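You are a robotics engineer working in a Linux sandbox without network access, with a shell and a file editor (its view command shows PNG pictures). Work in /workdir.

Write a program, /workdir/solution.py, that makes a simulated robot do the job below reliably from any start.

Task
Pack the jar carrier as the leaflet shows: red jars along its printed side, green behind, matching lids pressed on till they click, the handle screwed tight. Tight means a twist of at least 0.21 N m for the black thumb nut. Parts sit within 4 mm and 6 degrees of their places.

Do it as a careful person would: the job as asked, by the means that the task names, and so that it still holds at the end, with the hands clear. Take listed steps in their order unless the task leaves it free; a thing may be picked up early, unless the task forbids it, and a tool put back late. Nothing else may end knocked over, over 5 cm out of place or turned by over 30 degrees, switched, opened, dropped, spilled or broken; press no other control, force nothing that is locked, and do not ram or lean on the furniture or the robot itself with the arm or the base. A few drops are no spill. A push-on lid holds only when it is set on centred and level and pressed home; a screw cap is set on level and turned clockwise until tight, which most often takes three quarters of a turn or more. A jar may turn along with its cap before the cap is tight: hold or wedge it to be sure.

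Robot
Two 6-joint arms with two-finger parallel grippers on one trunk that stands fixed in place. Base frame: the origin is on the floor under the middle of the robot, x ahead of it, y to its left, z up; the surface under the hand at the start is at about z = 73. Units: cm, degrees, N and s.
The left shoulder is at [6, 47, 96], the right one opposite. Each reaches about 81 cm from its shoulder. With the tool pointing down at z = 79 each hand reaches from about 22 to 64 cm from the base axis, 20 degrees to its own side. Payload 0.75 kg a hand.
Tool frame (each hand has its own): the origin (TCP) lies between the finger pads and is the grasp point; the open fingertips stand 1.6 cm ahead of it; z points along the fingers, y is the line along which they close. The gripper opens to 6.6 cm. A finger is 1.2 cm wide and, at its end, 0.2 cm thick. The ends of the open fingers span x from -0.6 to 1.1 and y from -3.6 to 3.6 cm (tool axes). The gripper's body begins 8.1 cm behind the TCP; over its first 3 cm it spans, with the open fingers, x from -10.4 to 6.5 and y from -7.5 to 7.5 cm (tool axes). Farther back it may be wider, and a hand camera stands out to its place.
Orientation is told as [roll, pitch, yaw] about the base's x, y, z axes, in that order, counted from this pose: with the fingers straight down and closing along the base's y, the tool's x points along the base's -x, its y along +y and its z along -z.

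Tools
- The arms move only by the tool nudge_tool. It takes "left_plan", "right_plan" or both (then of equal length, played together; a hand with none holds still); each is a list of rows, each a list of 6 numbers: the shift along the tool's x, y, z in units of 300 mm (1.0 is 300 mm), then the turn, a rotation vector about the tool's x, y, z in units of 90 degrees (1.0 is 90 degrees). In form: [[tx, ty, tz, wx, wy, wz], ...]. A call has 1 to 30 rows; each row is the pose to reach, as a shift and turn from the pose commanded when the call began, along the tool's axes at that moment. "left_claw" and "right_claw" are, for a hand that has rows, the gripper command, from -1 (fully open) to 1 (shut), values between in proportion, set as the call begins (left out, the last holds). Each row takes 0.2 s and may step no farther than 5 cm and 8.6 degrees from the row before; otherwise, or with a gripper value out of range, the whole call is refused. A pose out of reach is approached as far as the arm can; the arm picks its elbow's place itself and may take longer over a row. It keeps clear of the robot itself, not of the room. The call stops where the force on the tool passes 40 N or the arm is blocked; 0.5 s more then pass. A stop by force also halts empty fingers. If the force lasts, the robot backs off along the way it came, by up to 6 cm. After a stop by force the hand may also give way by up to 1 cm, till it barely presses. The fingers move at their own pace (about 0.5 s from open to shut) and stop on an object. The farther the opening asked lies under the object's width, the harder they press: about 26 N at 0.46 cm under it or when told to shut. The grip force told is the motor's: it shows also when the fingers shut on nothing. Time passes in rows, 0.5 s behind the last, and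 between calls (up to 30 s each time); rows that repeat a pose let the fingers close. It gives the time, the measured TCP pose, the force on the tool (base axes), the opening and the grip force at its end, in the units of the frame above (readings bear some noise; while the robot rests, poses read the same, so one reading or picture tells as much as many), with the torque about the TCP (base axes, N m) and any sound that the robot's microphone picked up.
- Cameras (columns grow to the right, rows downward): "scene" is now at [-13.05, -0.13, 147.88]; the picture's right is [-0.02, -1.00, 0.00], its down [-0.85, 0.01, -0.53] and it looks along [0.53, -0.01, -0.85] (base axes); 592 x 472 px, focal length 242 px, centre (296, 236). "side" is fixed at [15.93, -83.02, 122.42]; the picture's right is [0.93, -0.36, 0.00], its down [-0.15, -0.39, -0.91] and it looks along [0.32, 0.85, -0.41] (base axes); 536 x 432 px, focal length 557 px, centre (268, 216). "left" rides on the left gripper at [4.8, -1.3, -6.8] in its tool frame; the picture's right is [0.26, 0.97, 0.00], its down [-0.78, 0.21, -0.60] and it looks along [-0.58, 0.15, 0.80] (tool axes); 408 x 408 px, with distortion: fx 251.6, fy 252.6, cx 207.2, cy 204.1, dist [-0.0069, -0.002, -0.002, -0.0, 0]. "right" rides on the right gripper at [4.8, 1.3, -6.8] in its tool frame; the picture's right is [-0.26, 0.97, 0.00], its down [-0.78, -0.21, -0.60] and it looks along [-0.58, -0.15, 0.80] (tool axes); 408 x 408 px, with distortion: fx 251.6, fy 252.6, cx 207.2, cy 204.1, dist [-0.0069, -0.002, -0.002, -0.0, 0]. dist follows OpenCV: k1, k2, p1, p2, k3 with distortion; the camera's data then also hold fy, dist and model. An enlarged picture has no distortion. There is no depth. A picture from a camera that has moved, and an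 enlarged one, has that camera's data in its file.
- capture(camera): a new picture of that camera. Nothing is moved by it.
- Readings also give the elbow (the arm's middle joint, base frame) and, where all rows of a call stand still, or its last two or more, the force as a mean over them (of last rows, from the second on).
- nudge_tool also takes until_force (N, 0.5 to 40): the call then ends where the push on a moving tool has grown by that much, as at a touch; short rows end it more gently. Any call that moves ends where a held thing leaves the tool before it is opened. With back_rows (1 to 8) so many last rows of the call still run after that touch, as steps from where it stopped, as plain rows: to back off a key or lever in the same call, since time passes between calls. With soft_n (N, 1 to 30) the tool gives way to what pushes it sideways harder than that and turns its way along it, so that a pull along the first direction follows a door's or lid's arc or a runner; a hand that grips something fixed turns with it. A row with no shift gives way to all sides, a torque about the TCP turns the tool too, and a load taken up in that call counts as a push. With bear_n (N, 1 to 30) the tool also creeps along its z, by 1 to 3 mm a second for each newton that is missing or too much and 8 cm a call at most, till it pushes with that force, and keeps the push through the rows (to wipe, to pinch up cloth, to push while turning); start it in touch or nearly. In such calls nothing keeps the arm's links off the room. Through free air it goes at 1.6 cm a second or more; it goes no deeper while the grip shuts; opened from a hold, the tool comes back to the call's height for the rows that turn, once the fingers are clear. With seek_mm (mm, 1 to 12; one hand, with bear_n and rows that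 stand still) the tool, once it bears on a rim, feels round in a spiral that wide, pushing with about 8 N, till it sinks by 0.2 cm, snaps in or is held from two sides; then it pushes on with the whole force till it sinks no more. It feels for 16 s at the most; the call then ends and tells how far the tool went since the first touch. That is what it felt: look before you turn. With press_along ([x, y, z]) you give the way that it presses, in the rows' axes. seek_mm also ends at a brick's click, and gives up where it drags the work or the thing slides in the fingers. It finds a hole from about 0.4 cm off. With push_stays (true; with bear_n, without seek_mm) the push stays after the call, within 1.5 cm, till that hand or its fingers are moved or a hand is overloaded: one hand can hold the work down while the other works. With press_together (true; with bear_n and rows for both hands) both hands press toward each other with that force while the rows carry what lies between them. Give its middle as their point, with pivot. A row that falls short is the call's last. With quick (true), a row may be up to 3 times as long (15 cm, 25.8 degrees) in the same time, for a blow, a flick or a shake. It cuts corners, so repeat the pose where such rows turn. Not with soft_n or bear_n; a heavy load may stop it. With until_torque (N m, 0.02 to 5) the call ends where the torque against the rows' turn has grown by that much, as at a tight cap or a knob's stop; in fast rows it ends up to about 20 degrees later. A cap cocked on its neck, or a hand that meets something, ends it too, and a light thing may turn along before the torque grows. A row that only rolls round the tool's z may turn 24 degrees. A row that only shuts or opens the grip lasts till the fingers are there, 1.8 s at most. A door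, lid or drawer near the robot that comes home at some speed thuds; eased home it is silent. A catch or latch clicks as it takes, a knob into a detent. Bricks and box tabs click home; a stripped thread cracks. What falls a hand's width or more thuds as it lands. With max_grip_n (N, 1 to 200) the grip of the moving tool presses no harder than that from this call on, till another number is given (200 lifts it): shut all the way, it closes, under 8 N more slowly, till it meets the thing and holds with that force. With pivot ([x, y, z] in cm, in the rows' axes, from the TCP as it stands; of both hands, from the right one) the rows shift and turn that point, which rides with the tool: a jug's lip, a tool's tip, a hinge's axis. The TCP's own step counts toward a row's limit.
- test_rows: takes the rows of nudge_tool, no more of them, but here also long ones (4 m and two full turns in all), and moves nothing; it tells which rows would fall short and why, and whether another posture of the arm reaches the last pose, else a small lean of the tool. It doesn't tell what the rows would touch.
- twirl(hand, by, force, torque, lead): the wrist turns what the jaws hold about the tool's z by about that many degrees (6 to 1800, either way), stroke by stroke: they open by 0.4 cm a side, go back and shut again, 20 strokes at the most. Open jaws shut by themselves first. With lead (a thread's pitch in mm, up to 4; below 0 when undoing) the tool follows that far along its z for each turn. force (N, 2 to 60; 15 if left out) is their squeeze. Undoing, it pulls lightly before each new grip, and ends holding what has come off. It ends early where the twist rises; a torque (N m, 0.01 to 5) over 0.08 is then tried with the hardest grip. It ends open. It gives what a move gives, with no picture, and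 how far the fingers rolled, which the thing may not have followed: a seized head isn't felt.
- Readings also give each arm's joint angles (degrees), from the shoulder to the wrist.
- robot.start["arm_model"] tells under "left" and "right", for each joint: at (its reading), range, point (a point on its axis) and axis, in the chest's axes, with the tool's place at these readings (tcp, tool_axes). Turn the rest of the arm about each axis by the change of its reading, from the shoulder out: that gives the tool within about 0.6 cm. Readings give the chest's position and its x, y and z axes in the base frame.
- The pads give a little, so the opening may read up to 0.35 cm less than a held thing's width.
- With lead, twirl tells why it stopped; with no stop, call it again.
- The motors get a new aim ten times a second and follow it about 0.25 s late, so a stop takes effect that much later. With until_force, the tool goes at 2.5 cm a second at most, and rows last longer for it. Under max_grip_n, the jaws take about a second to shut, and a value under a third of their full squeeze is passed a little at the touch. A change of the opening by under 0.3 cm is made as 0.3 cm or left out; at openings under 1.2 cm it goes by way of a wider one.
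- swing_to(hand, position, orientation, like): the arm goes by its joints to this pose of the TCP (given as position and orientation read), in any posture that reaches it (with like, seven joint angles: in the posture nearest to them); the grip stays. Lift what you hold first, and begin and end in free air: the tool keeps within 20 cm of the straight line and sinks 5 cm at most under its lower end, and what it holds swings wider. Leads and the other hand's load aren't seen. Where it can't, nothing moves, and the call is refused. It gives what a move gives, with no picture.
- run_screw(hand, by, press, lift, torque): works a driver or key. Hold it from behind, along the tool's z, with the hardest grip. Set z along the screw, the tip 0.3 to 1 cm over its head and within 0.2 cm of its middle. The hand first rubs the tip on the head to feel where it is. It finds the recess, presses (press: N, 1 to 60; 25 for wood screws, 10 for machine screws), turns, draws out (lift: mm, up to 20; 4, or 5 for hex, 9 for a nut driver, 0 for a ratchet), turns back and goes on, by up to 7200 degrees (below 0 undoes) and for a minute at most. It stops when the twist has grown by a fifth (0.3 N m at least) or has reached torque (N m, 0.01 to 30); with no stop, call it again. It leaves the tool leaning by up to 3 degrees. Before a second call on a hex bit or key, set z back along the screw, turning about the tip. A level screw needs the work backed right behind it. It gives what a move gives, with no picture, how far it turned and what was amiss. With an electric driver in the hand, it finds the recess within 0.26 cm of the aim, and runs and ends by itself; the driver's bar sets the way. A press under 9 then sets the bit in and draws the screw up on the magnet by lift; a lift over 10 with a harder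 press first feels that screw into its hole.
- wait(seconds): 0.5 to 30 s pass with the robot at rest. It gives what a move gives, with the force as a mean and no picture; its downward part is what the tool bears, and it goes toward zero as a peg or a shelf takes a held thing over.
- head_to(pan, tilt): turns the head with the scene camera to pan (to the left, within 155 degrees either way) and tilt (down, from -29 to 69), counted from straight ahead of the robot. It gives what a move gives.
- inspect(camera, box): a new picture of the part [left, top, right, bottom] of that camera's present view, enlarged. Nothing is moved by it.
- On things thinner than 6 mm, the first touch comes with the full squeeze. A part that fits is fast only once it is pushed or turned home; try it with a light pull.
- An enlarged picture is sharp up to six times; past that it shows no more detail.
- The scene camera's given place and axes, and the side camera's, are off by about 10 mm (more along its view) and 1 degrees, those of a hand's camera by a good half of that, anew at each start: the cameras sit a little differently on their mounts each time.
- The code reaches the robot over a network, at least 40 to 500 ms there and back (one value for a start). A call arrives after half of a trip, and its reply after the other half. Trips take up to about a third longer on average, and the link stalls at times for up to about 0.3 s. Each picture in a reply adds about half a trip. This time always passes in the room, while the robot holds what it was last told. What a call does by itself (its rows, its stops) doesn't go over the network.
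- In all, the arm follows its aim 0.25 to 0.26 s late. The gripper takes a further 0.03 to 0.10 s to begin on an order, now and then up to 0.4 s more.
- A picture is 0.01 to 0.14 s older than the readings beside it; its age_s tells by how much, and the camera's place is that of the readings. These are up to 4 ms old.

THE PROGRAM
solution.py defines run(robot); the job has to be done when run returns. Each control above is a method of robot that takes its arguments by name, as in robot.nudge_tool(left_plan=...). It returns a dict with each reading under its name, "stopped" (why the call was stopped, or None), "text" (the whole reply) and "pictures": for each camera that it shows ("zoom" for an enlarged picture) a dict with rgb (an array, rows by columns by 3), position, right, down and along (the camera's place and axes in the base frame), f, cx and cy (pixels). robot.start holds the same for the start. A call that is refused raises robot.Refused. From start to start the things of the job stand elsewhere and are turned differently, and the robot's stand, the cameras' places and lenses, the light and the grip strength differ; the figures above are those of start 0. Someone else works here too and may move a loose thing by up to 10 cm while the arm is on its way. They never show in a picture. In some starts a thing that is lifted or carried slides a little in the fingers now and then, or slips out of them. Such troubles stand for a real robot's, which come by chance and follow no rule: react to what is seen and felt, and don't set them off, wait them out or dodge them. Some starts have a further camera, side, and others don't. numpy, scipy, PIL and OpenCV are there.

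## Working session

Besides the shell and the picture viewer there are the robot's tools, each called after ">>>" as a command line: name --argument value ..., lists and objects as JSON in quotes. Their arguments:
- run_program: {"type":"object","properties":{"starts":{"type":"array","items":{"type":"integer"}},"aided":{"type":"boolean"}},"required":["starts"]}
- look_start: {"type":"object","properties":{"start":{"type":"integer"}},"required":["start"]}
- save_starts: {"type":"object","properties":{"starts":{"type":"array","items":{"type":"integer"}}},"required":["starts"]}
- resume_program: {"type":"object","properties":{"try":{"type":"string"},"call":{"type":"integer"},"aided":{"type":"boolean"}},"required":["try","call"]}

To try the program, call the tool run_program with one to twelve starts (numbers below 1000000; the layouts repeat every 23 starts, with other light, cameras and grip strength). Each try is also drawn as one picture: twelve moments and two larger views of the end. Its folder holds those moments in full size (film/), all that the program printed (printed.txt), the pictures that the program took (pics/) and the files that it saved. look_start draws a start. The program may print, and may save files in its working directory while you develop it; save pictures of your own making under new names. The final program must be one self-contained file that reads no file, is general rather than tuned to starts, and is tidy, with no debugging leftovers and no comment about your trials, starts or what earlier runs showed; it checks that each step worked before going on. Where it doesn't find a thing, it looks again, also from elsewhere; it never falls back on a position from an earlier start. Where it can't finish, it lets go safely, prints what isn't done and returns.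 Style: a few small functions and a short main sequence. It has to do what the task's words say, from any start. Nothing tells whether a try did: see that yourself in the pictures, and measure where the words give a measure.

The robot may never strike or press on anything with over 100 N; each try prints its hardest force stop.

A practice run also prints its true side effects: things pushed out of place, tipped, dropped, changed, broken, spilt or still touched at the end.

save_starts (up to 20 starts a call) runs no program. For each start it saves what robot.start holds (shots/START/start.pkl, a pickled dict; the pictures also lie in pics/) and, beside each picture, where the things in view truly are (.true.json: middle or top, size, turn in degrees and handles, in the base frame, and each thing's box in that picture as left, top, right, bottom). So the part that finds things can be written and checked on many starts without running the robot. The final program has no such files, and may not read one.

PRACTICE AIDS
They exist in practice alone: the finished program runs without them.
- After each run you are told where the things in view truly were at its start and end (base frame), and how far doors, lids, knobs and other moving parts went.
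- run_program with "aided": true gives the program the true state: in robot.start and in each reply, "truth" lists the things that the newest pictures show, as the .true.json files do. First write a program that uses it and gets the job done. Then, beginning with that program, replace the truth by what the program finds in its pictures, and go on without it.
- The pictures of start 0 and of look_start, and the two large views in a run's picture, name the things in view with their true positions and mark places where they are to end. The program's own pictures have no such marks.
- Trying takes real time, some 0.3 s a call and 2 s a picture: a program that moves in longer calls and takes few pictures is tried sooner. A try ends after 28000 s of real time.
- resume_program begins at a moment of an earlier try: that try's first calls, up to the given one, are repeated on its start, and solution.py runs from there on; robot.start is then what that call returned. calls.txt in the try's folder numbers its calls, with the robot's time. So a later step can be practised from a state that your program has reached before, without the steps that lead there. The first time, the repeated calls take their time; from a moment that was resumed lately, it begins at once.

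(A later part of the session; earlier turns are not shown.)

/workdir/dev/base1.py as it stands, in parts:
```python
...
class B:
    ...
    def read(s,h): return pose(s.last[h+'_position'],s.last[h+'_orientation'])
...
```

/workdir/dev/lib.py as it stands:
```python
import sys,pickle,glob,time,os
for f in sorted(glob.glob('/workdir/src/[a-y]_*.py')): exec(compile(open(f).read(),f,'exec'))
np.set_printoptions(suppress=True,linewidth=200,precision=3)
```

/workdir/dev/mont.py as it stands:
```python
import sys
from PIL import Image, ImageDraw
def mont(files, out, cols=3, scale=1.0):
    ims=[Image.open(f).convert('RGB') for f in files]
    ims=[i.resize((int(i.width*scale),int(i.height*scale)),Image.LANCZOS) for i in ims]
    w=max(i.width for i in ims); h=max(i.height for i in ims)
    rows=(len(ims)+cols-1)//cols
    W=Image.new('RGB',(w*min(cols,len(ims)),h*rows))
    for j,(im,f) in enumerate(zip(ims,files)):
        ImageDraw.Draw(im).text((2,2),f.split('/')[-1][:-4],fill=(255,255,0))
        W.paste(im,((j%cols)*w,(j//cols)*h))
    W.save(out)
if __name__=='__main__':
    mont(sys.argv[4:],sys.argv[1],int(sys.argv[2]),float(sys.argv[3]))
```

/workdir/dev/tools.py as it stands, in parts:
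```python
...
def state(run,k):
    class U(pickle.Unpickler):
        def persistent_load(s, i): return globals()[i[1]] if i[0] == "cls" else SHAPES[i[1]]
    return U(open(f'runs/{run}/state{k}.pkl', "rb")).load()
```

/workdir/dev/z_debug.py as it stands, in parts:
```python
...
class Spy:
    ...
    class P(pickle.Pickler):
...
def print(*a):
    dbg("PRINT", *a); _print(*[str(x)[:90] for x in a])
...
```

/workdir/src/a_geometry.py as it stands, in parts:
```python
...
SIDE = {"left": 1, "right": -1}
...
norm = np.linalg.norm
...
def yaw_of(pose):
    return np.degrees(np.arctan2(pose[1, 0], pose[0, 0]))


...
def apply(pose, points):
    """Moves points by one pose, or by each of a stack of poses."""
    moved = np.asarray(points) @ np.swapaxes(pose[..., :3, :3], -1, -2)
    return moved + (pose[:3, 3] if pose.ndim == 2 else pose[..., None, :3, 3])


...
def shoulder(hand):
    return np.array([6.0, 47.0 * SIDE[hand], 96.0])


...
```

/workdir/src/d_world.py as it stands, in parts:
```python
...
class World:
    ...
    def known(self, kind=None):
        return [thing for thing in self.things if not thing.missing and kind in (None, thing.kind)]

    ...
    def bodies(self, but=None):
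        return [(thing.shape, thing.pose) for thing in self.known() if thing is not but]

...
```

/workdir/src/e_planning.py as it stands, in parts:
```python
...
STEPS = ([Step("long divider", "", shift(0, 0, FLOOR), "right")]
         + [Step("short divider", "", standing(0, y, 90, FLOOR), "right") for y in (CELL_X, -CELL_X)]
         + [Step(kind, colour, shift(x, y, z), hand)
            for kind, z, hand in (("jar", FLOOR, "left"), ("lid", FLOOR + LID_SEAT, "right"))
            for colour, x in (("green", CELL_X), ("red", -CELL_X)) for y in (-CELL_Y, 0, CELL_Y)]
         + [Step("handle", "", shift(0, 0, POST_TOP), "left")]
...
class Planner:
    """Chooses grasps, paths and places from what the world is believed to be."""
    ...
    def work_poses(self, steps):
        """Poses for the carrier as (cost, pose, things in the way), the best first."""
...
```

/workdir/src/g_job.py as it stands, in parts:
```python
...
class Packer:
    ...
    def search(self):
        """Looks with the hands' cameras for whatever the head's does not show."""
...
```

View /tmp/m.png

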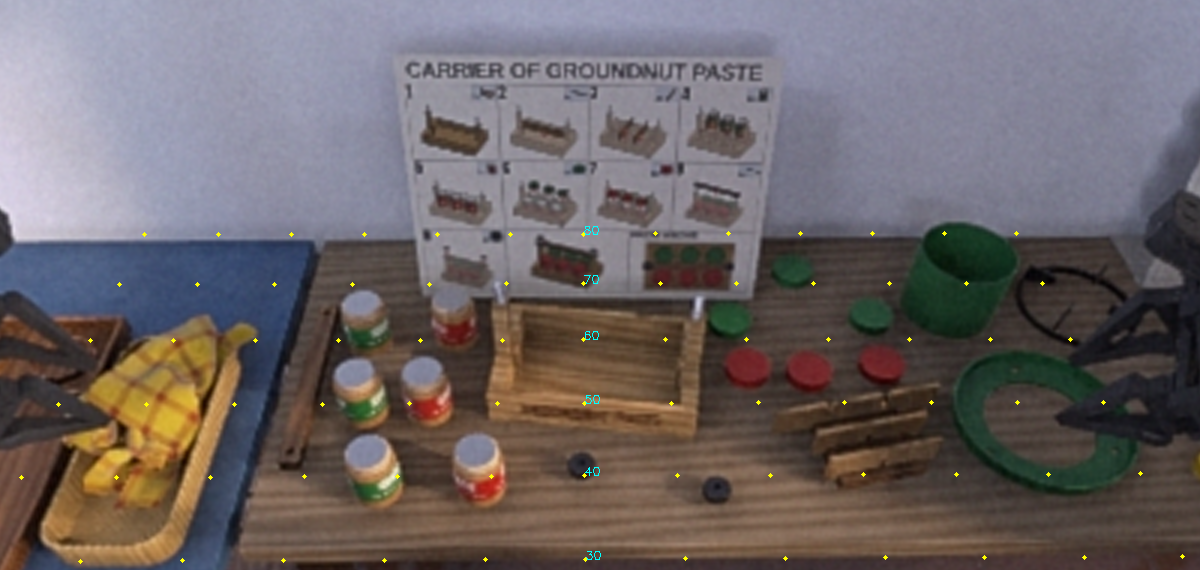

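```bash
cd /workdir && awk '/STEP 2/{f=1} f' runs/020_start8/log.txt | cut -c1-190 | head -48
```

```text
 138  238.2 STEP 2  short divider
 138  238.2 PICK short divider right at [ 43.34 -34.67] cost 4.8 lean 8 tcp [ 0.   -2.99  3.47]
 139  248.1  move r [4, 10, 3] to [ 42.92 -37.63  80.79] lean 8 err [0.17 0.08 0.1 ] 0.7 dq [ 0.22 -0.13 -0.06 -0.35 -0.36  0.07] F [0.8, 0.9, 2.1] w 1.9
 140  248.1   look#68 scene mean 0.93 n8 short divider 0.93 d[-0.31  0.    0.  ] 
 141  248.1   look#69 right mean 0.79 n13  LOW green jar:0.06
 142  251.5  move r [2, 3] to [ 42.59 -37.63  79.19] lean 8 err [ 0.03 -0.03  0.01] 0.2 dq [ 0.    0.01 -0.06 -0.17  0.03 -0.01] F [0.7, -0.3, 1.9] w 1.9
 143  251.5   look#70 right mean 0.69 n9 short divider 0.80 d[ 0.01 -0.   -0.  ] LOW green jar:0.13 rack:0.50
 144  255.4  move r [1, 4] to [ 42.59 -37.63  77.07] lean 8 err [-0.04 -0.08 -0.06] 0.3 dq [-0.04  0.03  0.11 -0.17 -0.14 -0.14] F [0.7, 0.4, 1.4] w 1.9
 145  256.8  grip r (0,) w 0.42 f 32.4 F [-0.2, -0.5, 5.5]
 145  256.8 BRING carrier [ 0.  -3.3  0.8]
 147  264.4  move r [7, 16, 5] to [38.25 -5.   83.43] lean 8 err [-0.03  0.05  0.09] 0.2 dq [ 0.13 -0.09  0.01 -0.22  0.01  0.31] F [0.8, 0.7, 1.9] w 0.42
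 148  264.4   look#71 scene mean 0.91 n7 short divider -1.00 d[-0.12  0.06 -0.09] tilt 0.2; carrier 0.92 d[-0.01 -0.03  0.  ] 
 149  264.4   look#72 right mean 0.57 n7  LOW green lid:0.04 red lid:0.02
 149  264.4 TIP_IN [ 0.  -3.3  0.8]
 150  269.6  move r [6, 3] to [38.2  -5.05 81.79] lean 14 err [ 0.16 -0.04  0.08] 0.3 dq [-0.24 -0.03 -0.13  0.23  0.02 -0.13] F [0.6, 0.6, 1.3] w 0.42
 151  269.6   look#73 scene mean 0.91 n7 short divider -1.00 d[-0. -0.  0.] tilt 5.6; carrier 0.94 d[-0.01  0.    0.  ] 
 152  269.6   look#74 right mean 0.55 n6  LOW green lid:0.11 red lid:0.08
 153  276.6  move r [5, 2, 10] to [38.2  -5.06 80.11] lean 8 err [ 0.12 -0.01  0.26] 0.4 dq [-0.11 -0.33  0.09 -0.03 -0.08 -0.38] F [-2.9, -3.8, 4.0] w 0.42
 154  276.6   look#75 scene mean 0.90 n7 short divider -1.00 d[ 0. -0.  0.] tilt 0.3 
 155  276.6   look#76 right mean 0.59 n3  LOW red lid:0.00
 155  276.6 SEAT carrier [ 0.  -3.3  0.8]
 156  279.8  move r [8] to [38.42 -5.06 77.35] lean 5 err [0.23 0.17 0.92] 0.8 dq [-0.02 -0.95 -0.07 -0.23  0.23 -0.09] F [-5.7, -7.3, 11.4] w 0.42
 157  281.0  press r 3 err [0.26 0.21 0.9 ] 0.8 dq [-0.04 -0.79 -0.35 -0.14  0.42  0.13] F [-4.4, -4.6, 13.8] T [-0.25, -0.13, -0.13] w 0.42
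 158  282.2  press r 6 err [0.22 0.22 0.81] 0.7 dq [-0.03 -0.7  -0.35 -0.04  0.37  0.1 ] F [-2.1, -1.3, 17.6] T [-0.03, -0.18, -0.1] w 0.42
 159  283.3  press r 10 err [0.2  0.21 0.8 ] 0.7 dq [-0.02 -0.72 -0.28 -0.06  0.34  0.22] F [-3.1, -2.1, 20.6] T [-0.15, -0.06, -0.07] w 0.42
 159  283.3 PRINT Trying again: the short divider did not go home
 159  283.3 BRING carrier [ 0.  -3.3  0.8]
 160  285.1  move r [2, 1] to [38.42 -5.06 83.55] lean 5 err [ 0.05 -0.16 -0.33] 0.5 dq [-0.15  0.36  0.    0.02  0.04  0.05] F [-0.2, 0.8, -2.6] w 0.42
 161  285.1   look#77 scene mean 0.91 n8 short divider -1.00 d[0.08 0.   0.06] tilt 0.3; carrier 0.92 d[-0.06 -0.05  0.  ] 
 162  285.1   look#78 right mean 0.47 n6  LOW green lid:0.00 green lid:0.11 short divider:0.36
 162  285.1 TIP_IN [-0.  -3.3  0.8]
 163  290.4  move r [7, 3] to [38.13 -5.09 81.86] lean 11 err [0.03 0.07 0.26] 0.3 dq [ 0.07 -0.29  0.05 -0.17 -0.06  0.15] F [0.9, 1.0, -0.1] w 0.42
 164  290.4   look#79 scene mean 0.89 n7 short divider -1.00 d[-0. -0.  0.] tilt 5.9; carrier 0.94 d[-0.01  0.01  0.  ] 
 165  290.4   look#80 right mean 0.54 n5  LOW green lid:0.03 red lid:0.48 short divider:0.45
 166  297.6  move r [5, 2, 10] to [38.1  -5.08 80.22] lean 5 err [-0.09 -0.02  0.01] 0.4 dq [ 0.11 -0.07  0.1  -0.12  0.1  -0.24] F [-2.2, -2.6, 1.0] w 0.42
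 167  297.6   look#81 scene mean 0.89 n7 short divider -1.00 d[-0.  0.  0.] tilt 0.2 
 168  297.6   look#82 right mean 0.42 n4  LOW green lid:0.24 red lid:0.03
 168  297.6 SEAT carrier [-0.  -3.3  0.8]
 169  301.9  move r [8] to [38.37 -5.09 77.24] lean 2 err [0.23 0.12 0.99] 0.6 dq [-0.02 -0.91 -0.31 -0.3   0.7   0.08] F [-7.0, -7.6, 13.0] w 0.42
 170  303.0  press r 3 err [0.23 0.18 0.97] 0.6 dq [-0.06 -0.88 -0.34 -0.07  0.57 -0.06] F [-3.1, -2.3, 16.6] T [-0.24, -0.18, -0.16] w 0.42
 171  304.2  press r 6 err [0.22 0.17 0.96] 0.6 dq [-0.06 -0.89 -0.28 -0.08  0.53 -0.06] F [-2.9, -3.7, 18.2] T [-0.08, -0.27, -0.11] w 0.42
 172  305.4  press r 10 err [0.23 0.16 0.94] 0.6 dq [-0.1  -0.84 -0.35  0.02  0.6  -0.05] F [-3.2, -3.2, 21.0] T [-0.04, -0.21, -0.11] w 0.42
 172  305.4 PRINT Trying again: the short divider did not go home
 172  305.4 BRING carrier [ 0.  -3.3  0.8]
 174  315.0  move r [3, 33, 1] to [44.07 -5.43 83.44] lean 2 err [-0.09  0.1  -0.  ] 0.5 dq [ 0.08 -0.08  0.17  0.18 -0.21 -0.4 ] F [-1.4, -1.3, 0.3] w 0.42
 175  315.0   look#83 scene mean 0.89 n8 short divider 0.84 d[ 0.16 -0.02  0.1 ] tilt 19.3; carrier 0.91 d[-0.21 -0.19 -0.  ] 
 176  315.0   look#84 right mean 0.70 n4  LOW short divider:0.48
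 176  315.0 PRINT Looking again: the short divider can't be put down as it is held
```

```bash
cd /workdir && awk '$1>=176 && $1<=196' runs/020_start8/log.txt | cut -c1-170 | head -30; python3 dev/mont.py /tmp/m.png 3 0.42 runs/020_start8/o073_scene.jpg runs/020_start8/o075_scene.jpg runs/020_start8/o083_scene.jpg runs/020_start8/o072_right.jpg runs/020_start8/o074_right.jpg runs/020_start8/o076_right.jpg
```

```text
 176  315.0   look#84 right mean 0.70 n4  LOW short divider:0.48
 176  315.0 PRINT Looking again: the short divider can't be put down as it is held
 176  315.0 CLEAR_HANDS
 176  315.0 PUT_BACK
 176  315.0 BRING rack [-0.11  0.01  0.6 ]
 178  323.9  move r [5, 18, 5] to [ 42.74 -36.15  83.9 ] lean 17 err [ 0.05 -0.07 -0.14] 0.4 dq [-0.1   0.29 -0.14 -0.06  0.01  0.29] F [0.6, -0.4, 2.1] w 0.42
 179  323.9   look#85 scene mean 0.94 n6 short divider 0.89 d[0.17 0.83 0.68] tilt 2.3; rack 0.90 d[-0.52 -0.02 -0.  ] 
 180  323.9   look#86 right mean 0.65 n5  LOW green lid:0.04
 181  327.3  move r [1] to [ 42.05 -37.16  83.15] lean 15 err [-0.05  0.12  0.14] 0.3 dq [ 0.2  -0.31  0.17 -0.01 -0.07 -0.01] F [3.0, 1.5, -1.8] w 0.42
 182  327.3   look#87 scene mean 0.95 n7 short divider 0.93 d[0.01 0.   0.02] tilt 0.5; rack 0.92 d[ 0.01 -0.01  0.  ] 
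 183  327.3   look#88 right mean 0.66 n5  LOW green lid:0.00
 184  330.9  move r [1, 10] to [ 42.05 -37.16  78.48] lean 16 err [ 0.02  0.02 -0.14] 0.2 dq [ 0.05  0.34 -0.24 -0.03  0.14  0.07] F [0.8, -0.9, 1.3] w 0.42
 185  330.9   look#89 scene mean 0.94 n6 short divider 0.91 d[ 0.01 -0.02  0.06] tilt 0.1; rack 0.91 d[ 0.01 -0.    0.  ] 
 186  330.9   look#90 right mean 0.48 n6  LOW green lid:0.00 red lid:0.03 red lid:0.20
 186  330.9 SEAT rack [-0.11  0.01  0.6 ]
 187  334.4  move r [4] to [ 42.06 -37.11  76.98] lean 16 err [ 0.08 -0.07  0.85] 0.3 dq [-0.   -1.07 -0.2  -0.02  1.35 -0.19] F [-5.9, 0.8, 22.4] w 0.42
 188  335.6  press r 3 err [ 0.15 -0.07  0.85] 0.4 dq [ 0.01 -1.06 -0.22 -0.2   1.22 -0.06] F [-4.9, -2.2, 26.7] T [-0.08, 0.22, 0.04] w 0.42
 189  336.8  press r 6 err [ 0.19 -0.07  0.85] 0.4 dq [-0.   -1.09 -0.18 -0.23  1.05 -0.15] F [-3.0, -0.6, 28.9] T [-0.24, 0.32, -0.02] w 0.42
 190  337.9  press r 10 err [ 0.24 -0.06  0.87] 0.5 dq [-0.03 -1.14 -0.18 -0.23  0.95 -0.19] F [-4.1, -0.8, 32.7] T [-0.35, 0.31, -0.05] w 0.42
 191  340.6  grip r (1.42,) w 1.41 f 0.1 F [-0.4, 0.3, -0.1]
 192  342.1  move r [4] to [ 42.28 -37.13  80.96] lean 16 err [ 0.01 -0.06  0.02] 0.3 dq [-0.09  0.12 -0.25  0.09  0.42 -0.28] F [-1.1, 0.6, -2.0] w 1.41
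 193  344.9  move r [7] to [ 30. -38. 100.] lean 40 err [-0.13 -0.02  0.53] 1.4 dq [ 0.07 -1.27 -0.2  -0.39  0.22 -0.  ] F [2.2, 0.7, 1.1] w 1.41
 193  344.9 FIND_THINGS
 196  344.9   look#91 scene mean 0.92 n19 red jar 0.92 d[ 0.01  0.   -0.  ]; green jar 0.90 d[ 0.01  0.01 -0.  ]; red jar 0.90 d[ 0.    0.01 -0.  ] 
 196  344.9   look#92 scene mean 0.92 n19 red jar 0.92 d[ 0.  0. -0.]; green jar 0.89 d[ 0.  0. -0.]; red jar 0.89 d[ 0.  0. -0.] 
 196  344.9 SURVEY lacking ['short divider']
 196  344.9   look#93 scene mean 0.90 n20 short divider 0.26 d[ 0. -0. -0.] LOW short divider:0.26
 196  344.9   look#94 scene mean 0.89 n20 short divider 0.18 d[ 0. -0. -0.] LOW short divider:0.18
```

View /tmp/m.png

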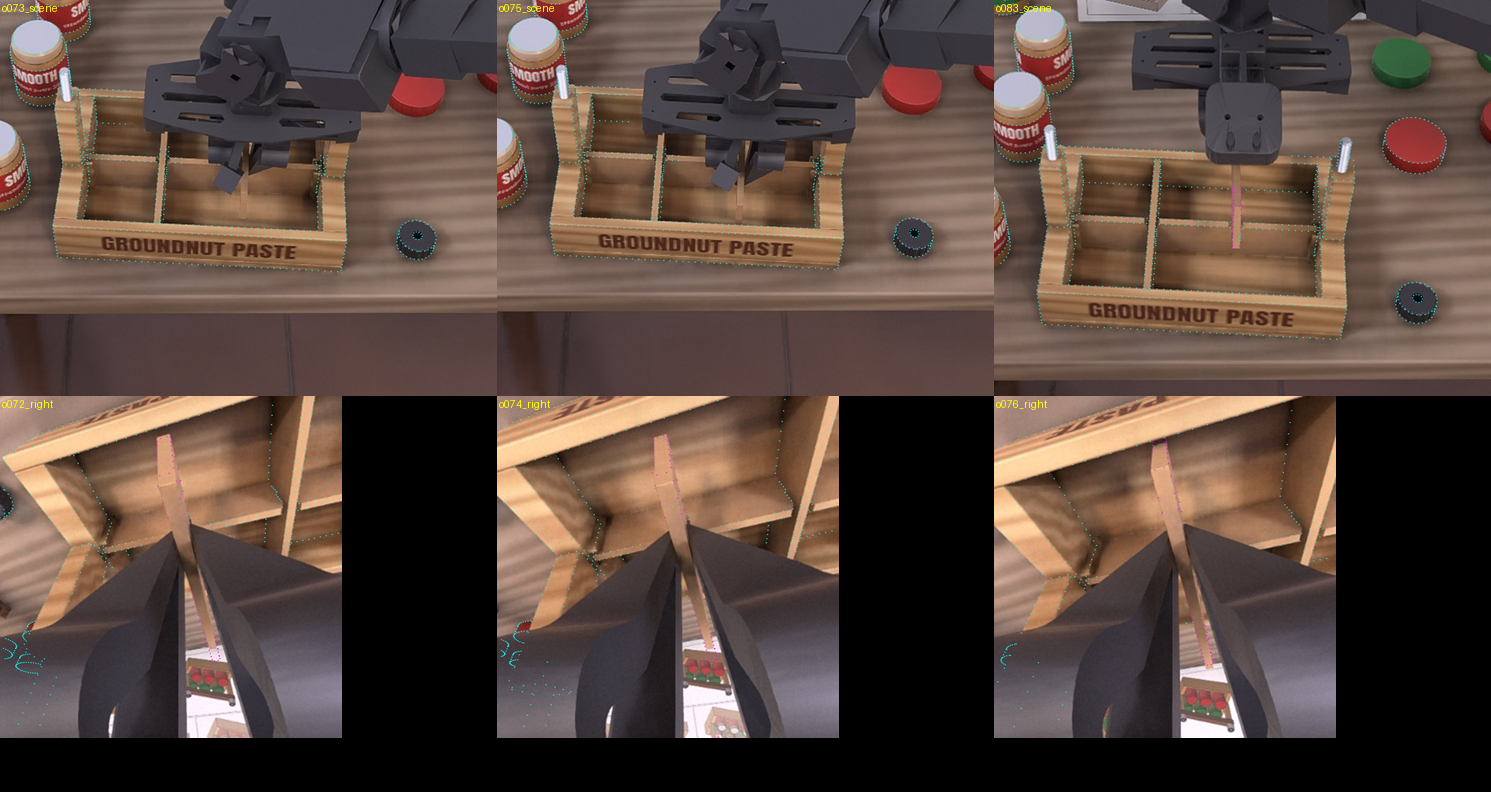

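```bash
cd /workdir && python3 - <<'E'
import cv2,numpy as np
ims=[cv2.imread(f'runs/020_start8/o{k:03d}_scene.jpg') for k in (68,85,89)]
print([i.shape for i in ims])
cv2.imwrite('/tmp/m.png',np.hstack([i[330:800,330:900] for i in ims]))
E
grep -n -B1 -A14 "def rack\|RACKED =" src/b_shapes.py | head -70
```

```text
[(944, 1184, 3), (944, 1184, 3), (944, 1184, 3)]
145-}
146:RACKED = [(kind, shift(x, 0, 0.6)) for kind, x in zip(("short divider", "short divider", "long divider"), RACK_SLOTS)]
147-LABEL = np.vstack([ring(2.5, z, 20)[:, :3] for z in (1.8, 2.5, 3.3, 4.7)])
148-
149-
150-def filled_rack(dividers):
151-    """The rack as one shape with the (kind, place) pairs that stand in it."""
152-    blocks = [block(*(np.sort(apply(place, SHAPES[kind].corners), 0)[[0, -1]].T)) for kind, place in dividers]
153-    spots = [apply(place, SHAPES[kind].spots[1::2]) for kind, place in dividers] or [SHAPES["rack"].spots]
154-    return Shape(SHAPES["rack"].solids + blocks, "wood", np.vstack(spots))
155-
156-
157-TIP, PAD_X = 1.6, 0.15
158-FINGER = np.array([(0.634, 0, TIP), (0.634, 0.217, TIP), (-0.333, 0.217, TIP), (-0.333, 0, TIP),
159-                   (2.45, 0.544, -4), (1.768, 2.638, -4), (-1.768, 2.638, -4), (-2.319, 0.544, -4)])
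160-
```

View /tmp/m.png

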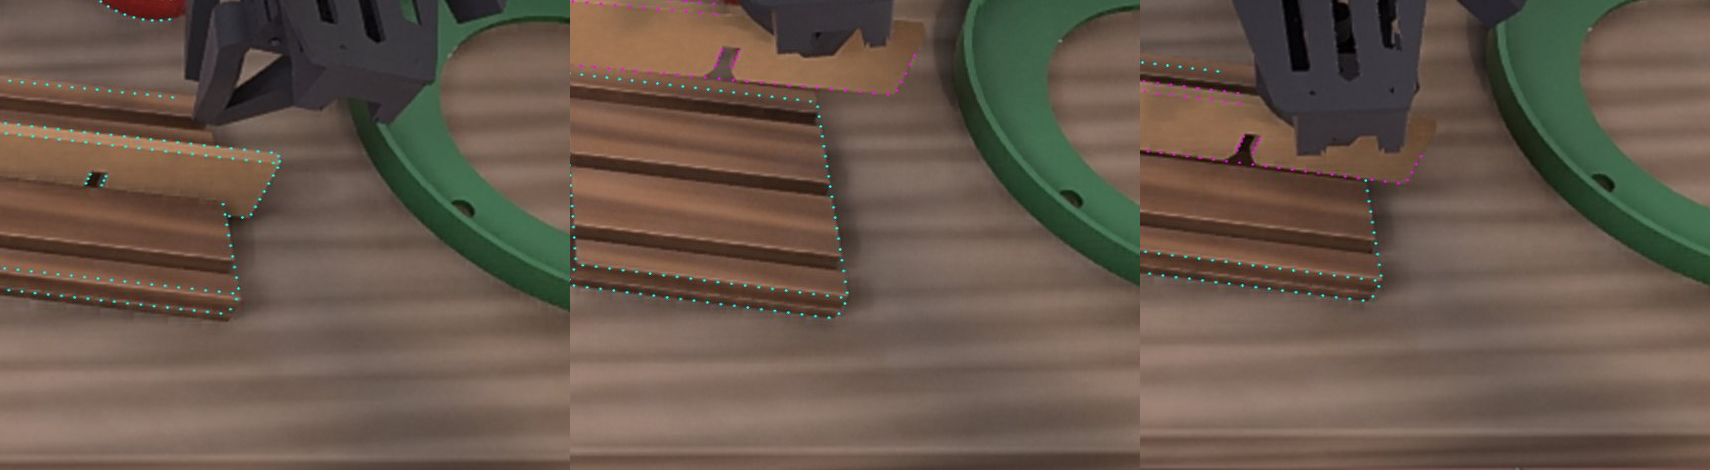

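```bash
cd /workdir && grep -n "PRINT\|^.\{12\} STEP" runs/020_start14/log.txt | cut -c1-150 | head -16; for s in 14 3; do echo; grep -B7 -A1 "TEXT.*left the tool" runs/020_start$s/log.txt | cut -c1-220; done
```

```text
207: 170  290.1 PRINT Looking again: the green jar is off its place
236: 193  320.6 PRINT Looking again: the green jar is off its place
333: 266  429.3 PRINT Looking again: stopped in row 7 (left hand): the held thing left the tool; the commanded pose is now the measured one
403: 320  520.3 PRINT Looking again: the red jar can't be brought to its place
412: 325  562.1 PRINT Looking again: stopped in row 14 (right hand): the force on the tool passed its limit at 40 N (the readings are from after the s
447: 341  588.0 PRINT Looking again: no loose red jar is to be seen
455: 345  592.3 PRINT Looking again: no loose red jar is to be seen
487: 359  617.2 PRINT Looking again: no loose red jar is to be seen
521: 374  644.6 PRINT Looking again: no loose red jar is to be seen
522: 374  644.6 PRINT Giving up: the red jar could not be packed
526: 375  648.9 PRINT Not done: red jar, green lid, green lid, green lid, red lid, red lid, red lid, handle, nut, nut
527: 375  648.9 PRINT calls 375 sim 648.9 real 1658

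 260  420.6   look#121 scene mean 0.95 n6 red jar 0.92 d[-0.01 -0.01 -0.  ] 
 261  420.6   look#122 left mean 0.81 n2  
 262  423.3  move l [1, 3] to [53.8  17.42 81.8 ] lean 21 err [-0.03  0.04 -0.17] 0.3 dq [ 0.07  0.14  0.08 -0.24 -0.09  0.05] F [0.4, -1.1, 1.7] w 6.39
 263  423.3   look#123 left mean 0.81 n2 red jar 0.84 d[ 0.03  0.01 -0.01] 
 264  425.9  move l [1, 6] to [53.83 17.44 78.72] lean 21 err [ 0.03  0.07 -0.07] 0.3 dq [ 0.04  0.09 -0.03  0.17 -0.01 -0.36] F [-0.4, 0.2, 0.9] w 6.39
 265  427.3  grip l (0,) w 4.87 f 33.4 F [0.1, 0.9, 2.9]
 265  427.3 BRING carrier [-3.3 -6.6  0.8]
 266  429.3    TEXT nudge_tool stopped in row 7 (left hand): the held thing left the tool; the commanded pose is now the measured one
 266  429.3 PRINT Looking again: stopped in row 7 (left hand): the held thing left the tool; the commanded pose is now the measured one

 340  554.3  move l [2, 2] to [37.05 18.13 81.81] lean 8 err [ 0.08 -0.28  0.17] 0.4 dq [-0.21 -0.   -0.39  0.02  0.05 -0.02] F [-0.5, -0.8, 1.3] w 6.38
 341  554.3   look#158 left mean 0.90 n3 red jar 0.92 d[ 0.   -0.02 -0.01] 
 342  556.1  move l [1, 2] to [37.06 18.12 81.81] lean 8 err [-0.07 -0.1   0.11] 0.3 dq [-0.2  -0.18  0.05  0.1  -0.02  0.02] F [1.2, -0.5, 1.3] w 6.38
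 343  556.1   look#159 left mean 0.90 n3 red jar 0.94 d[ 0.01 -0.01  0.01] 
 344  558.8  move l [1, 6] to [37.06 18.12 79.08] lean 8 err [ 0.14  0.06 -0.09] 0.4 dq [ 0.17  0.27 -0.28  0.05  0.17 -0.2 ] F [0.3, -0.4, 1.4] w 6.38
 345  560.2  grip l (0,) w 4.88 f 33.3 F [0.2, 0.0, 6.0]
 345  560.2 BRING carrier [-3.3  0.   0.8]
 346  561.8    TEXT nudge_tool stopped in row 5 (left hand): the held thing left the tool; the commanded pose is now the measured one
 346  561.8 PRINT Looking again: stopped in row 5 (left hand): the held thing left the tool; the commanded pose is now the measured one
--
 553  873.0   look#248 scene mean 0.91 n3 handle 0.94 d[0.01 0.01 0.  ] 
 554  873.0   look#249 left mean 0.90 n2  
 555  875.2  move l [1, 2] to [47.73 25.14 76.57] lean 15 err [-0.11  0.03 -0.25] 0.4 dq [ 0.04  0.31 -0.03 -0.37  0.04  0.39] F [0.1, 0.0, 1.6] w 3.58
 556  875.2   look#250 left mean 0.89 n2 handle 0.95 d[ 0.02 -0.01  0.01] 
 557  877.2  move l [1, 3] to [47.74 25.13 74.93] lean 15 err [-0.07  0.17 -0.07] 0.5 dq [ 0.16  0.02  0.11 -0.17  0.16 -0.1 ] F [-2.1, 2.1, 0.9] w 3.58
 558  878.5  grip l (0,) w 2.1 f 33.0 F [-2.9, 1.5, 0.7]
 558  878.5 BRING carrier [ 0.   0.  11.8]
 559  880.5    TEXT nudge_tool stopped in row 6 (left hand): the held thing left the tool; the commanded pose is now the measured one
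 559  880.5 PRINT Looking again: stopped in row 6 (left hand): the held thing left the tool; the commanded pose is now the measured one
```

```bash
cd /workdir && awk '$1>=266 && $1<=330' runs/020_start14/log.txt | grep -v "look#\|^.\{12\} grip" | cut -c1-185 | head -70; grep "^26[4-7]" runs/020_start14/calls.txt | cut -c1-700
```

```text
 266  429.3    TEXT nudge_tool stopped in row 7 (left hand): the held thing left the tool; the commanded pose is now the measured one
 266  429.3 PRINT Looking again: stopped in row 7 (left hand): the held thing left the tool; the commanded pose is now the measured one
 266  429.3 CLEAR_HANDS
 268  432.2  move l [4] to [53.78 16.97 92.38] lean 21 err [-0.25  0.14 -0.6 ] 0.8 dq [ 0.    0.22  0.61 -0.05 -0.03 -0.08] F [0.4, -0.4, -1.8] w 0.99
 269  434.8  move l [9] to [ 30.  38. 100.] lean 40 err [0.21 0.19 0.54] 1.5 dq [-0.34 -0.63 -0.92  1.24 -0.1  -0.81] F [2.5, 0.1, 0.6] w 0.99
 270  435.6 FIND_THINGS
 273  435.6 SURVEY lacking []
 273  435.6 PICK red jar left at [42.85 14.86] cost 3.0 lean 21 tcp [-0.22  0.    6.12]
 274  441.4  move l [8] to [42.74 15.05 83.4 ] lean 21 err [ 0.02  0.35 -0.41] 0.6 dq [ 0.46  0.32  0.33 -0.61 -0.13  0.62] F [-3.0, 1.9, -0.7] w 6.42
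 277  444.8  move l [2, 2] to [42.72 15.06 81.8 ] lean 21 err [ 0.   -0.02 -0.05] 0.2 dq [-0.06  0.08 -0.03  0.15 -0.07 -0.31] F [1.0, -0.7, 1.4] w 6.42
 279  448.9  move l [1, 5] to [42.71 15.09 79.12] lean 21 err [-0.06 -0.08 -0.06] 0.2 dq [-0.18  0.1  -0.06  0.3  -0.01 -0.6 ] F [1.0, -0.5, 2.8] w 6.42
 280  450.3 BRING carrier [-3.3 -6.6  0.8]
 281  456.2  move l [8, 10, 5] to [37.98 -7.82 86.1 ] lean 21 err [-0.28 -0.15  0.4 ] 0.3 dq [-0.27 -0.48  0.22 -0.08 -0.02 -0.12] F [1.0, -0.7, 0.7] w 4.87
 284  460.2  move l [2, 5] to [37.96 -7.8  84.09] lean 21 err [-0.23 -0.21  0.09] 0.3 dq [-0.19  0.13 -0.45 -0.33  0.31  0.16] F [0.7, -1.0, -0.5] w 4.87
 286  462.7  move l [2, 2] to [37.98 -7.84 84.09] lean 21 err [-0.14  0.03 -0.11] 0.4 dq [-0.14  0.15 -0.14  0.16  0.39 -0.3 ] F [0.2, 0.6, 0.3] w 4.87
 288  465.4  move l [2, 2] to [37.97 -7.83 84.08] lean 21 err [-0.06  0.07 -0.32] 0.4 dq [ 0.05  0.22  0.1  -0.26 -0.01 -0.06] F [-0.1, 0.9, -0.9] w 4.87
 289  465.4 SEAT carrier [-3.3 -6.6  0.8]
 290  468.9  move l [10] to [37.99 -7.85 79.88] lean 21 err [0.13 0.03 0.41] 0.2 dq [ 0.09 -0.3  -0.2   0.04  0.44 -0.11] F [0.2, 0.4, -0.1] w 4.87
 291  470.1  press l 3 err [0.1  0.1  0.09] 0.2 dq [ 0.06 -0.13  0.09  0.23  0.11 -0.12] F [0.1, -1.3, 5.2] T [0.1, 0.07, 0.05] w 4.87
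 292  471.2  press l 6 err [0.11 0.07 0.09] 0.3 dq [ 0.09 -0.08 -0.02  0.08  0.13  0.29] F [-2.6, 6.4, 6.6] T [0.01, -0.06, 0.02] w 4.87
 293  472.4  press l 10 err [0.12 0.05 0.09] 0.1 dq [ 0.09 -0.01 -0.17  0.08  0.21  0.02] F [-1.2, 4.0, 9.1] T [-0.06, -0.22, -0.01] w 4.87
 294  473.3  press l 1.5 err [-0.04 -0.03 -0.03] 0.1 dq [-0.02  0.03  0.   -0.11 -0.05  0.05] F [-1.8, 3.6, 1.7] T [-0.04, -0.1, -0.01] w 4.87
 294  473.3 CENTRE [-3.3 -6.6  0.8]
 295  473.3 RELEASE carrier
 297  479.0  move l [5] to [38.06 -7.9  83.77] lean 21 err [-0.02  0.02 -0.4 ] 0.4 dq [-0.03  0.57 -0.4   0.07  0.24  0.1 ] F [0.1, -0.5, -2.1] w 5.86
 299  479.0    FAULTS [0.16 0.23 0.32 0.54 0.55 0.36 0.29]
 299  479.0 STEP 7 red jar
 299  479.0 PICK red jar left at [64.32 17.3 ] cost 4.8 lean 27 tcp [-0.32  0.    6.11]
 300  484.7  move l [2, 10, 2] to [64.16 17.58 83.39] lean 27 err [0.32 0.41 0.4 ] 0.6 dq [ 0.45 -0.28 -0.12 -0.02  0.03 -0.04] F [0.9, 0.1, 2.0] w 6.35
 303  488.8  move l [2, 4] to [64.12 17.59 81.8 ] lean 27 err [-0.05  0.06  0.11] 0.5 dq [-0.11 -0.43  0.58  0.49 -0.31 -0.15] F [1.4, -0.7, 1.1] w 6.35
 305  492.6  move l [3, 2] to [64.07 17.58 81.8 ] lean 27 err [-0.08  0.06 -0.35] 0.4 dq [-0.03  0.17  0.25  0.17 -0.2   0.19] F [2.4, -1.3, 1.6] w 6.35
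 307  496.6  move l [1, 4] to [64.06 17.59 79.11] lean 27 err [-0.02 -0.17  0.23] 0.5 dq [-0.12 -0.31  0.26 -0.16 -0.26  0.33] F [1.5, -0.5, 0.9] w 6.35
 308  498.0 BRING carrier [-3.3  0.   0.8]
 309  503.6  move l [5, 13, 2] to [38.09 -1.22 86.37] lean 27 err [-0.12 -0.17  0.29] 0.4 dq [-0.22 -0.24 -0.07  0.14  0.   -0.55] F [0.0, -0.4, -0.4] w 4.87
 312  508.3  move l [1, 5] to [38.02 -1.15 84.31] lean 28 err [-0.05 -0.05  0.11] 0.0 dq [-0.08 -0.09 -0.08  0.    0.15 -0.01] F [0.7, -0.6, 0.7] w 4.87
 313  508.3 SEAT carrier [-3.3  0.   0.8]
 314  513.7  move l [11] to [38.   -1.14 80.11] lean 28 err [0.02 0.   0.03] 0.2 dq [-0.06 -0.03  0.03  0.46 -0.02 -0.41] F [-0.9, 0.5, -0.4] w 4.87
 315  514.7  press l 1.5 err [ 0.05 -0.03 -0.  ] 0.3 dq [ 0.03  0.02  0.03  0.1  -0.24 -0.26] F [0.4, 0.7, 5.6] T [0.02, -0.12, -0.04] w 4.87
 315  514.7 CENTRE [-3.3  0.   0.8]
 316  514.7 RELEASE carrier
 318  520.3  move l [5] to [38.02 -0.95 83.82] lean 28 err [-0.11  0.13 -0.29] 0.3 dq [ 0.02  0.06  0.46 -0.16 -0.37  0.23] F [0.2, -0.2, -2.1] w 5.89
 320  520.3    FAULTS [0.16 0.21 0.33 0.55 0.54 0.35 0.25 0.51]
 320  520.3 STEP 8 red jar
 320  520.3 PRINT Looking again: the red jar can't be brought to its place
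 320  520.3 CLEAR_HANDS
 321  554.1  move l [2, 11] to [ 30.  38. 100.] lean 40 err [0.17 0.09 0.58] 1.4 dq [-0.09 -0.83 -0.54  0.36 -0.17 -0.22] F [1.4, -0.5, -0.9] w 5.89
 321  554.1 FIND_THINGS
 324  554.1 SURVEY lacking []
 324  554.1 PICK red jar right at [ 71.92 -15.01] cost 11.9 lean 43 tcp [-0.57  0.    6.  ]
 325  562.1    TEXT nudge_tool stops so far: 1, the hardest at 40 N | stopped in row 14 (right hand): the force on the tool passed its limit at 40 N (the readings are from after the sto
 325  562.1 PRINT Looking again: stopped in row 14 (right hand): the force on the tool passed its limit at 40 N (the readings are from after the stop); the commanded pose is now the mea
 325  562.1 CLEAR_HANDS
 326  565.5    TEXT nudge_tool stops so far: 1, the hardest at 40 N
 326  565.5  move r [13] to [ 30. -38. 100.] lean 40 err [-0.08 -0.56  0.5 ] 2.4 dq [-1.9  -1.9   0.7   0.79  0.03 -1.67] F [1.5, 0.7, 0.6] w 6.45
 327  566.3    TEXT swing_to stops so far: 1, the hardest at 40 N
 327  566.3 FIND_THINGS
 330  566.3 SURVEY lacking ['jar']
264 425.9 s nudge_tool
265 427.3 s nudge_tool
266 429.3 s nudge_tool
267 430.6 s nudge_tool
```

```bash
cd /workdir && grep -v "look#\|^.\{12\} grip\|^.\{12\} move\|^.\{12\} press" runs/020_start15/log.txt | cut -c1-150 | head -20; cat > dev/t_room.py <<'E'
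exec(open('dev/tools.py').read())
import sys
np.set_printoptions(suppress=True,precision=1,linewidth=200)
def draw_map(w,extra=(),S=10):
    g=w.ground; im=np.where(g[...,None]>0,(200,200,200),(90,90,90)).astype(np.uint8)
    im=cv2.resize(im,None,fx=S,fy=S,interpolation=cv2.INTER_NEAREST)[::-1,::-1].copy()
    px=lambda p:np.c_[(56.5-p[...,1])*S,(85.5-p[...,0])*S].astype(np.int32)
    for shape,pose in w.bodies(): cv2.polylines(im,[cv2.convexHull(px(apply(pose,shape.corners)))],True,(255,0,0),1)
    for shape,pose in extra: cv2.polylines(im,[cv2.convexHull(px(apply(pose,shape.corners)))],True,(0,0,255),1)
    cv2.polylines(im,[px(np.array([(w.front[0]+w.front[1]*y,y) for y in(-56,56)]))],False,(0,160,0),1)
    for h in SIDE:
        for r in (56,59.5): cv2.circle(im,tuple(px(shoulder(h)[None])[0].tolist()),int(r*S),(0,140,200),1)
    return im
if __name__=='__main__':
    st=state(sys.argv[1],int(sys.argv[2])); w=st['world']; P=Planner(w)
    print([(t,t.pose[:2,3]) for t in w.known('nut')], w.front)
    for c,pose,b in itertools.islice(P.work_poses(STEPS),6): print(round(c,1),pose[:2,3],round(yaw_of(pose)),[(t,t.pose[:2,3]) for t in b])
    cv2.imwrite('/tmp/m.png',draw_map(w))
E
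python3 dev/t_room.py 020_start15 0
```

```text
   7    5.5 SURVEY lacking []
   9    5.5 STEP 0  long divider
   9    5.5 SET_ASIDE red jar
   9    5.5 PICK red jar left at [44.1  25.48] cost 0.0 lean 0 tcp [0.15 0.   5.6 ]
  16   35.1 PUT_ON_TABLE [36.  3. 73.]
  21   43.4 RELEASE
  25   47.5 SET_ASIDE red jar
  25   47.5 PICK red jar left at [54.53 24.51] cost 1.5 lean 21 tcp [-0.22  0.    5.72]
  34   62.4 PUT_ON_TABLE [70. 36. 73.]
  38   70.1 RELEASE
  42   73.5 SET_ASIDE nut
  42   73.5 PRINT Looking again: there is no room for the nut
  42   73.5 CLEAR_HANDS
  43   80.2 FIND_THINGS
  46   80.2 SURVEY lacking []
  46   80.2 SET_ASIDE nut
  46   80.2 PRINT Looking again: there is no room for the nut
  46   80.2 CLEAR_HANDS
  46   80.2 FIND_THINGS
  49   80.2 SURVEY lacking []
[(nut, array([43.5,  8.7])), (nut, array([42.2, 17.2]))] (np.float64(32.3), np.float64(0.0))
28.8 [45. 18.] 1 [(red jar, array([44.1, 25.5])), (red jar, array([54.5, 24.9])), (nut, array([43.5,  8.7])), (nut, array([42.2, 17.2]))]
29.5 [42. 19.] 1 [(red jar, array([44.1, 25.5])), (red jar, array([54.5, 24.9])), (nut, array([43.5,  8.7])), (nut, array([42.2, 17.2]))]
29.8 [47. 17.] -7 [(red jar, array([44.1, 25.5])), (red jar, array([54.5, 24.9])), (nut, array([43.5,  8.7])), (nut, array([42.2, 17.2]))]
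30.0 [43. 17.] -7 [(red jar, array([44.1, 25.5])), (red jar, array([54.5, 24.9])), (nut, array([43.5,  8.7])), (nut, array([42.2, 17.2]))]
30.3 [44. 18.] 13 [(red jar, array([44.1, 25.5])), (red jar, array([54.5, 24.9])), (nut, array([43.5,  8.7])), (nut, array([42.2, 17.2]))]
32.3 [49. 19.] -7 [(red jar, array([44.1, 25.5])), (red jar, array([54.5, 24.9])), (red jar, array([62.6, 25.5])), (nut, array([43.5,  8.7])), (nut, array([42.2, 17.2]))]
```

View /tmp/m.png

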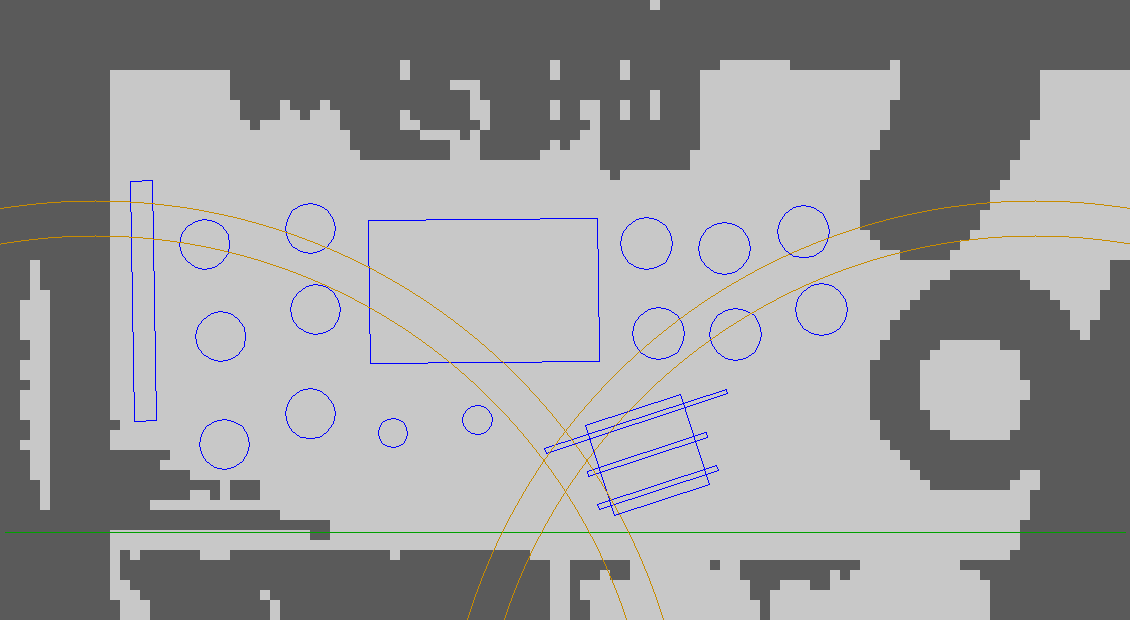

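```bash
cd /workdir && cat > dev/errs.py <<'E'
import sys,glob,re,numpy as np
for d in sorted(glob.glob(f'runs/{sys.argv[1]}_*')):
    L=open(d+'/log.txt').read().split('\n'); last=[i for i,l in enumerate(L) if 'TRUE carrier [' in l]
    if not last: continue
    out=[]
    for l in L[last[-1]+1:]:
        m=re.search(r'TRUE (.*?) \[(.*?)\]',l)
        if not m: break
        q=np.array(m[2].split(),float)
        if 'jar' in m[1] and 'lid' not in m[1]:
            c=np.array([3.3*np.sign(q[0]),6.6*round(q[1]/6.6)]); out.append((c[0]<0,c[1],np.linalg.norm(q[:2]-c)))
    f=[l for l in L if 'INSPECT' in l][-1]; f=re.search(r'\] \[(.*)\]',f)[1].split()
    print(d[5:],'true',np.round([o[2] for o in sorted(out)],2),'believed',np.round(np.array(f[3:15],float)*0.4,2).tolist())
E
python3 dev/errs.py 020; for s in 12 14 5 11; do echo == $s; grep -B12 -m1 "off its place" runs/020_start$s/log.txt | grep -v "grip\|press\|RELEASE" | cut -c1-170; done
```

```text
020_start11 true [0.21 0.16 0.46 0.04 0.19 0.28] believed [0.1, 0.2, 0.32, 0.11, 0.1, 0.21, 0.14, 0.14, 0.36, 0.06, 0.14, 0.24]
020_start12 true [0.19 0.14 0.13 0.09 0.04 0.2 ] believed [0.12, 0.14, 0.05, 0.04, 0.14, 0.08, 0.15, 0.1, 0.09, 0.08, 0.1, 0.06]
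020_start13 true [0.13 0.32 0.21 0.01 0.23 0.04] believed [0.1, 0.21, 0.11, 0.16, 0.4, 0.16, 0.09, 0.24, 0.14, 0.08, 0.16, 0.1]
020_start14 true [] believed [inf, inf, inf, inf, inf, inf, inf, inf, inf, inf, inf, inf]
020_start2 true [0.03 0.12 0.06 0.21 0.09 0.13] believed [0.15, 0.1, 0.1, 0.14, 0.06, 0.08, 0.12, 0.03, 0.04, 0.14, 0.05, 0.12]
020_start3 true [0.09 0.05 0.08 0.11 0.19 0.21] believed [0.08, 0.08, 0.13, 0.06, 0.15, 0.16, 0.07, 0.07, 0.08, 0.07, 0.18, 0.12]
020_start4 true [0.19 0.22 0.21 0.35 0.19 0.24] believed [0.19, 0.16, 0.11, 0.23, 0.11, 0.16, 0.21, 0.18, 0.15, 0.26, 0.14, 0.2]
020_start5 true [0.12 0.11 0.06 0.17 0.21 0.04] believed [0.09, 0.05, 0.12, 0.11, 0.16, 0.1, inf, inf, inf, inf, inf, inf]
020_start6 true [0.05 0.14 0.11 0.09 0.14 0.05] believed [0.1, 0.04, 0.23, 0.07, 0.22, 0.14, inf, inf, inf, inf, inf, inf]
020_start7 true [0.06 0.12 0.1  0.13 0.12 0.27] believed [0.09, 0.12, 0.11, 0.14, 0.14, 0.3, 0.05, 0.09, 0.06, 0.16, 0.14, 0.26]
== 12
 161  330.1 CENTRE [ 3.3 -6.6  0.8]
 162  330.1   look#78 left mean 0.83 n5 green jar 0.87 d[-0.03  0.11  0.01] tilt 0.6 
 163  333.6  move l [2, 2] to [45.09 -5.59 80.28] lean 29 err [ 0.08 -0.12  0.32] 0.5 dq [ 0.04 -0.16 -0.16 -0.32 -0.05  0.09] F [-1.0, 0.1, 3.6] w 4.86
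 164  333.6   look#79 left mean 0.90 n5 green jar 0.89 d[-0.01  0.04  0.  ] tilt 0.1 
 166  338.2  move l [5] to [45.07 -5.58 84.04] lean 29 err [-0.13  0.26 -0.69] 0.9 dq [0.05 0.41 0.3  0.06 0.18 0.03] F [0.6, 0.2, -2.3] w 5.88
 167  338.2   look#80 scene mean 0.94 n12 green jar 0.95 d[-0.08 -0.27 -0.  ] 
 168  338.2   look#81 left mean 0.84 n8  LOW green jar:0.38 rack:0.50
 168  338.2 PRINT Looking again: the green jar is off its place
== 14
 160  279.5 CENTRE [ 3.3 -6.6  0.8]
 161  279.5   look#74 left mean 0.85 n4 green jar 0.82 d[0.01 0.01 0.  ] tilt 0.7 
 162  282.7  move l [3, 2] to [44.18 -7.6  79.83] lean 32 err [-0.1  -0.3   0.48] 0.3 dq [-0.23 -0.07 -0.79  0.18  0.67 -0.23] F [-4.0, 4.6, 0.4] w 4.9
 163  282.7   look#75 left mean 0.85 n4 green jar 0.80 d[0.01 0.02 0.  ] tilt 0.2 
 164  284.7  move l [2, 2] to [44.15 -7.58 79.83] lean 32 err [-0.19 -0.15  0.02] 0.5 dq [-0.18 -0.06  0.16 -0.17 -0.28  0.41] F [0.1, -0.2, -0.5] w 4.9
 165  284.7   look#76 left mean 0.83 n4 green jar 0.85 d[ 0. -0. -0.] tilt 0.3 
 166  287.0  move l [3, 2] to [44.15 -7.58 79.84] lean 32 err [-0.12 -0.24  0.3 ] 0.4 dq [-0.16 -0.09 -0.31 -0.21  0.15  0.21] F [-2.8, 2.5, -0.5] w 4.9
 168  290.1  move l [5] to [44.13 -7.91 84.02] lean 33 err [ 0.06 -0.16  0.03] 0.3 dq [ 0.05  0.39 -0.78 -0.38  0.36  0.25] F [1.6, -1.6, -2.4] w 5.89
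 169  290.1   look#77 scene mean 0.82 n11 green jar 0.88 d[ 0.03 -0.02 -0.01] LOW long divider:0.21
 170  290.1   look#78 left mean 0.84 n8  
 170  290.1 PRINT Looking again: the green jar is off its place
== 5
 284  535.7  move l [12] to [41.82  1.51 79.4 ] lean 7 err [-0.09 -0.13  0.31] 0.7 dq [-0.14 -0.67  0.75 -0.03 -0.71  0.09] F [-0.7, -0.3, 5.3] w 4.89
 288  540.6 CENTRE [-3.3  0.   0.8]
 289  540.6   look#130 left mean 0.83 n7 red jar 0.81 d[ 0.03 -0.03 -0.05] tilt 0.7 
 291  544.8  move l [6] to [41.76  1.55 84.04] lean 7 err [-0.09  0.13 -0.43] 0.7 dq [ 0.03  0.5  -0.16 -0.06  0.36  0.26] F [-0.4, 0.8, -1.5] w 5.9
 292  544.8   look#131 scene mean 0.89 n10 red jar 0.89 d[-0.19 -0.06  0.04] 
 293  544.8   look#132 left mean 0.84 n13  
 293  544.8 PRINT Looking again: the red jar is off its place
== 11
 369  669.8    TEXT nudge_tool heard: snap
 370  672.5 CENTRE [3.3  6.6  6.55] green jar
 371  672.5   look#170 right mean 0.78 n5 green lid 0.83 d[0.04 0.05 0.03] tilt 1.1 
 372  675.6  move r [3, 2] to [44.4  10.88 81.5 ] lean 30 err [ 0.01 -0.19 -0.04] 0.6 dq [-0.09 -0.03 -0.01 -0.05  0.54 -0.39] F [-3.1, -4.1, 1.1] w 5.13
 373  675.6   look#171 right mean 0.79 n6 green lid 0.88 d[ 0.   -0.    0.01] tilt 0.4 
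 375  679.4  move r [4] to [44.36 10.61 84.1 ] lean 30 err [-0.05 -0.04  0.02] 0.2 dq [ 0.01 -0.37  0.69  0.02 -0.32 -0.18] F [-0.4, -0.8, -1.9] w 6.12
 376  679.4   look#172 scene mean 0.85 n13 green lid -1.00 d[-0.   -0.02  0.  ] LOW green jar:0.49
 377  679.4   look#173 right mean 0.80 n5 green lid 0.87 d[-0.03 -0.16 -0.08] 
 377  679.4 PRINT Looking again: the green lid is off its place
```

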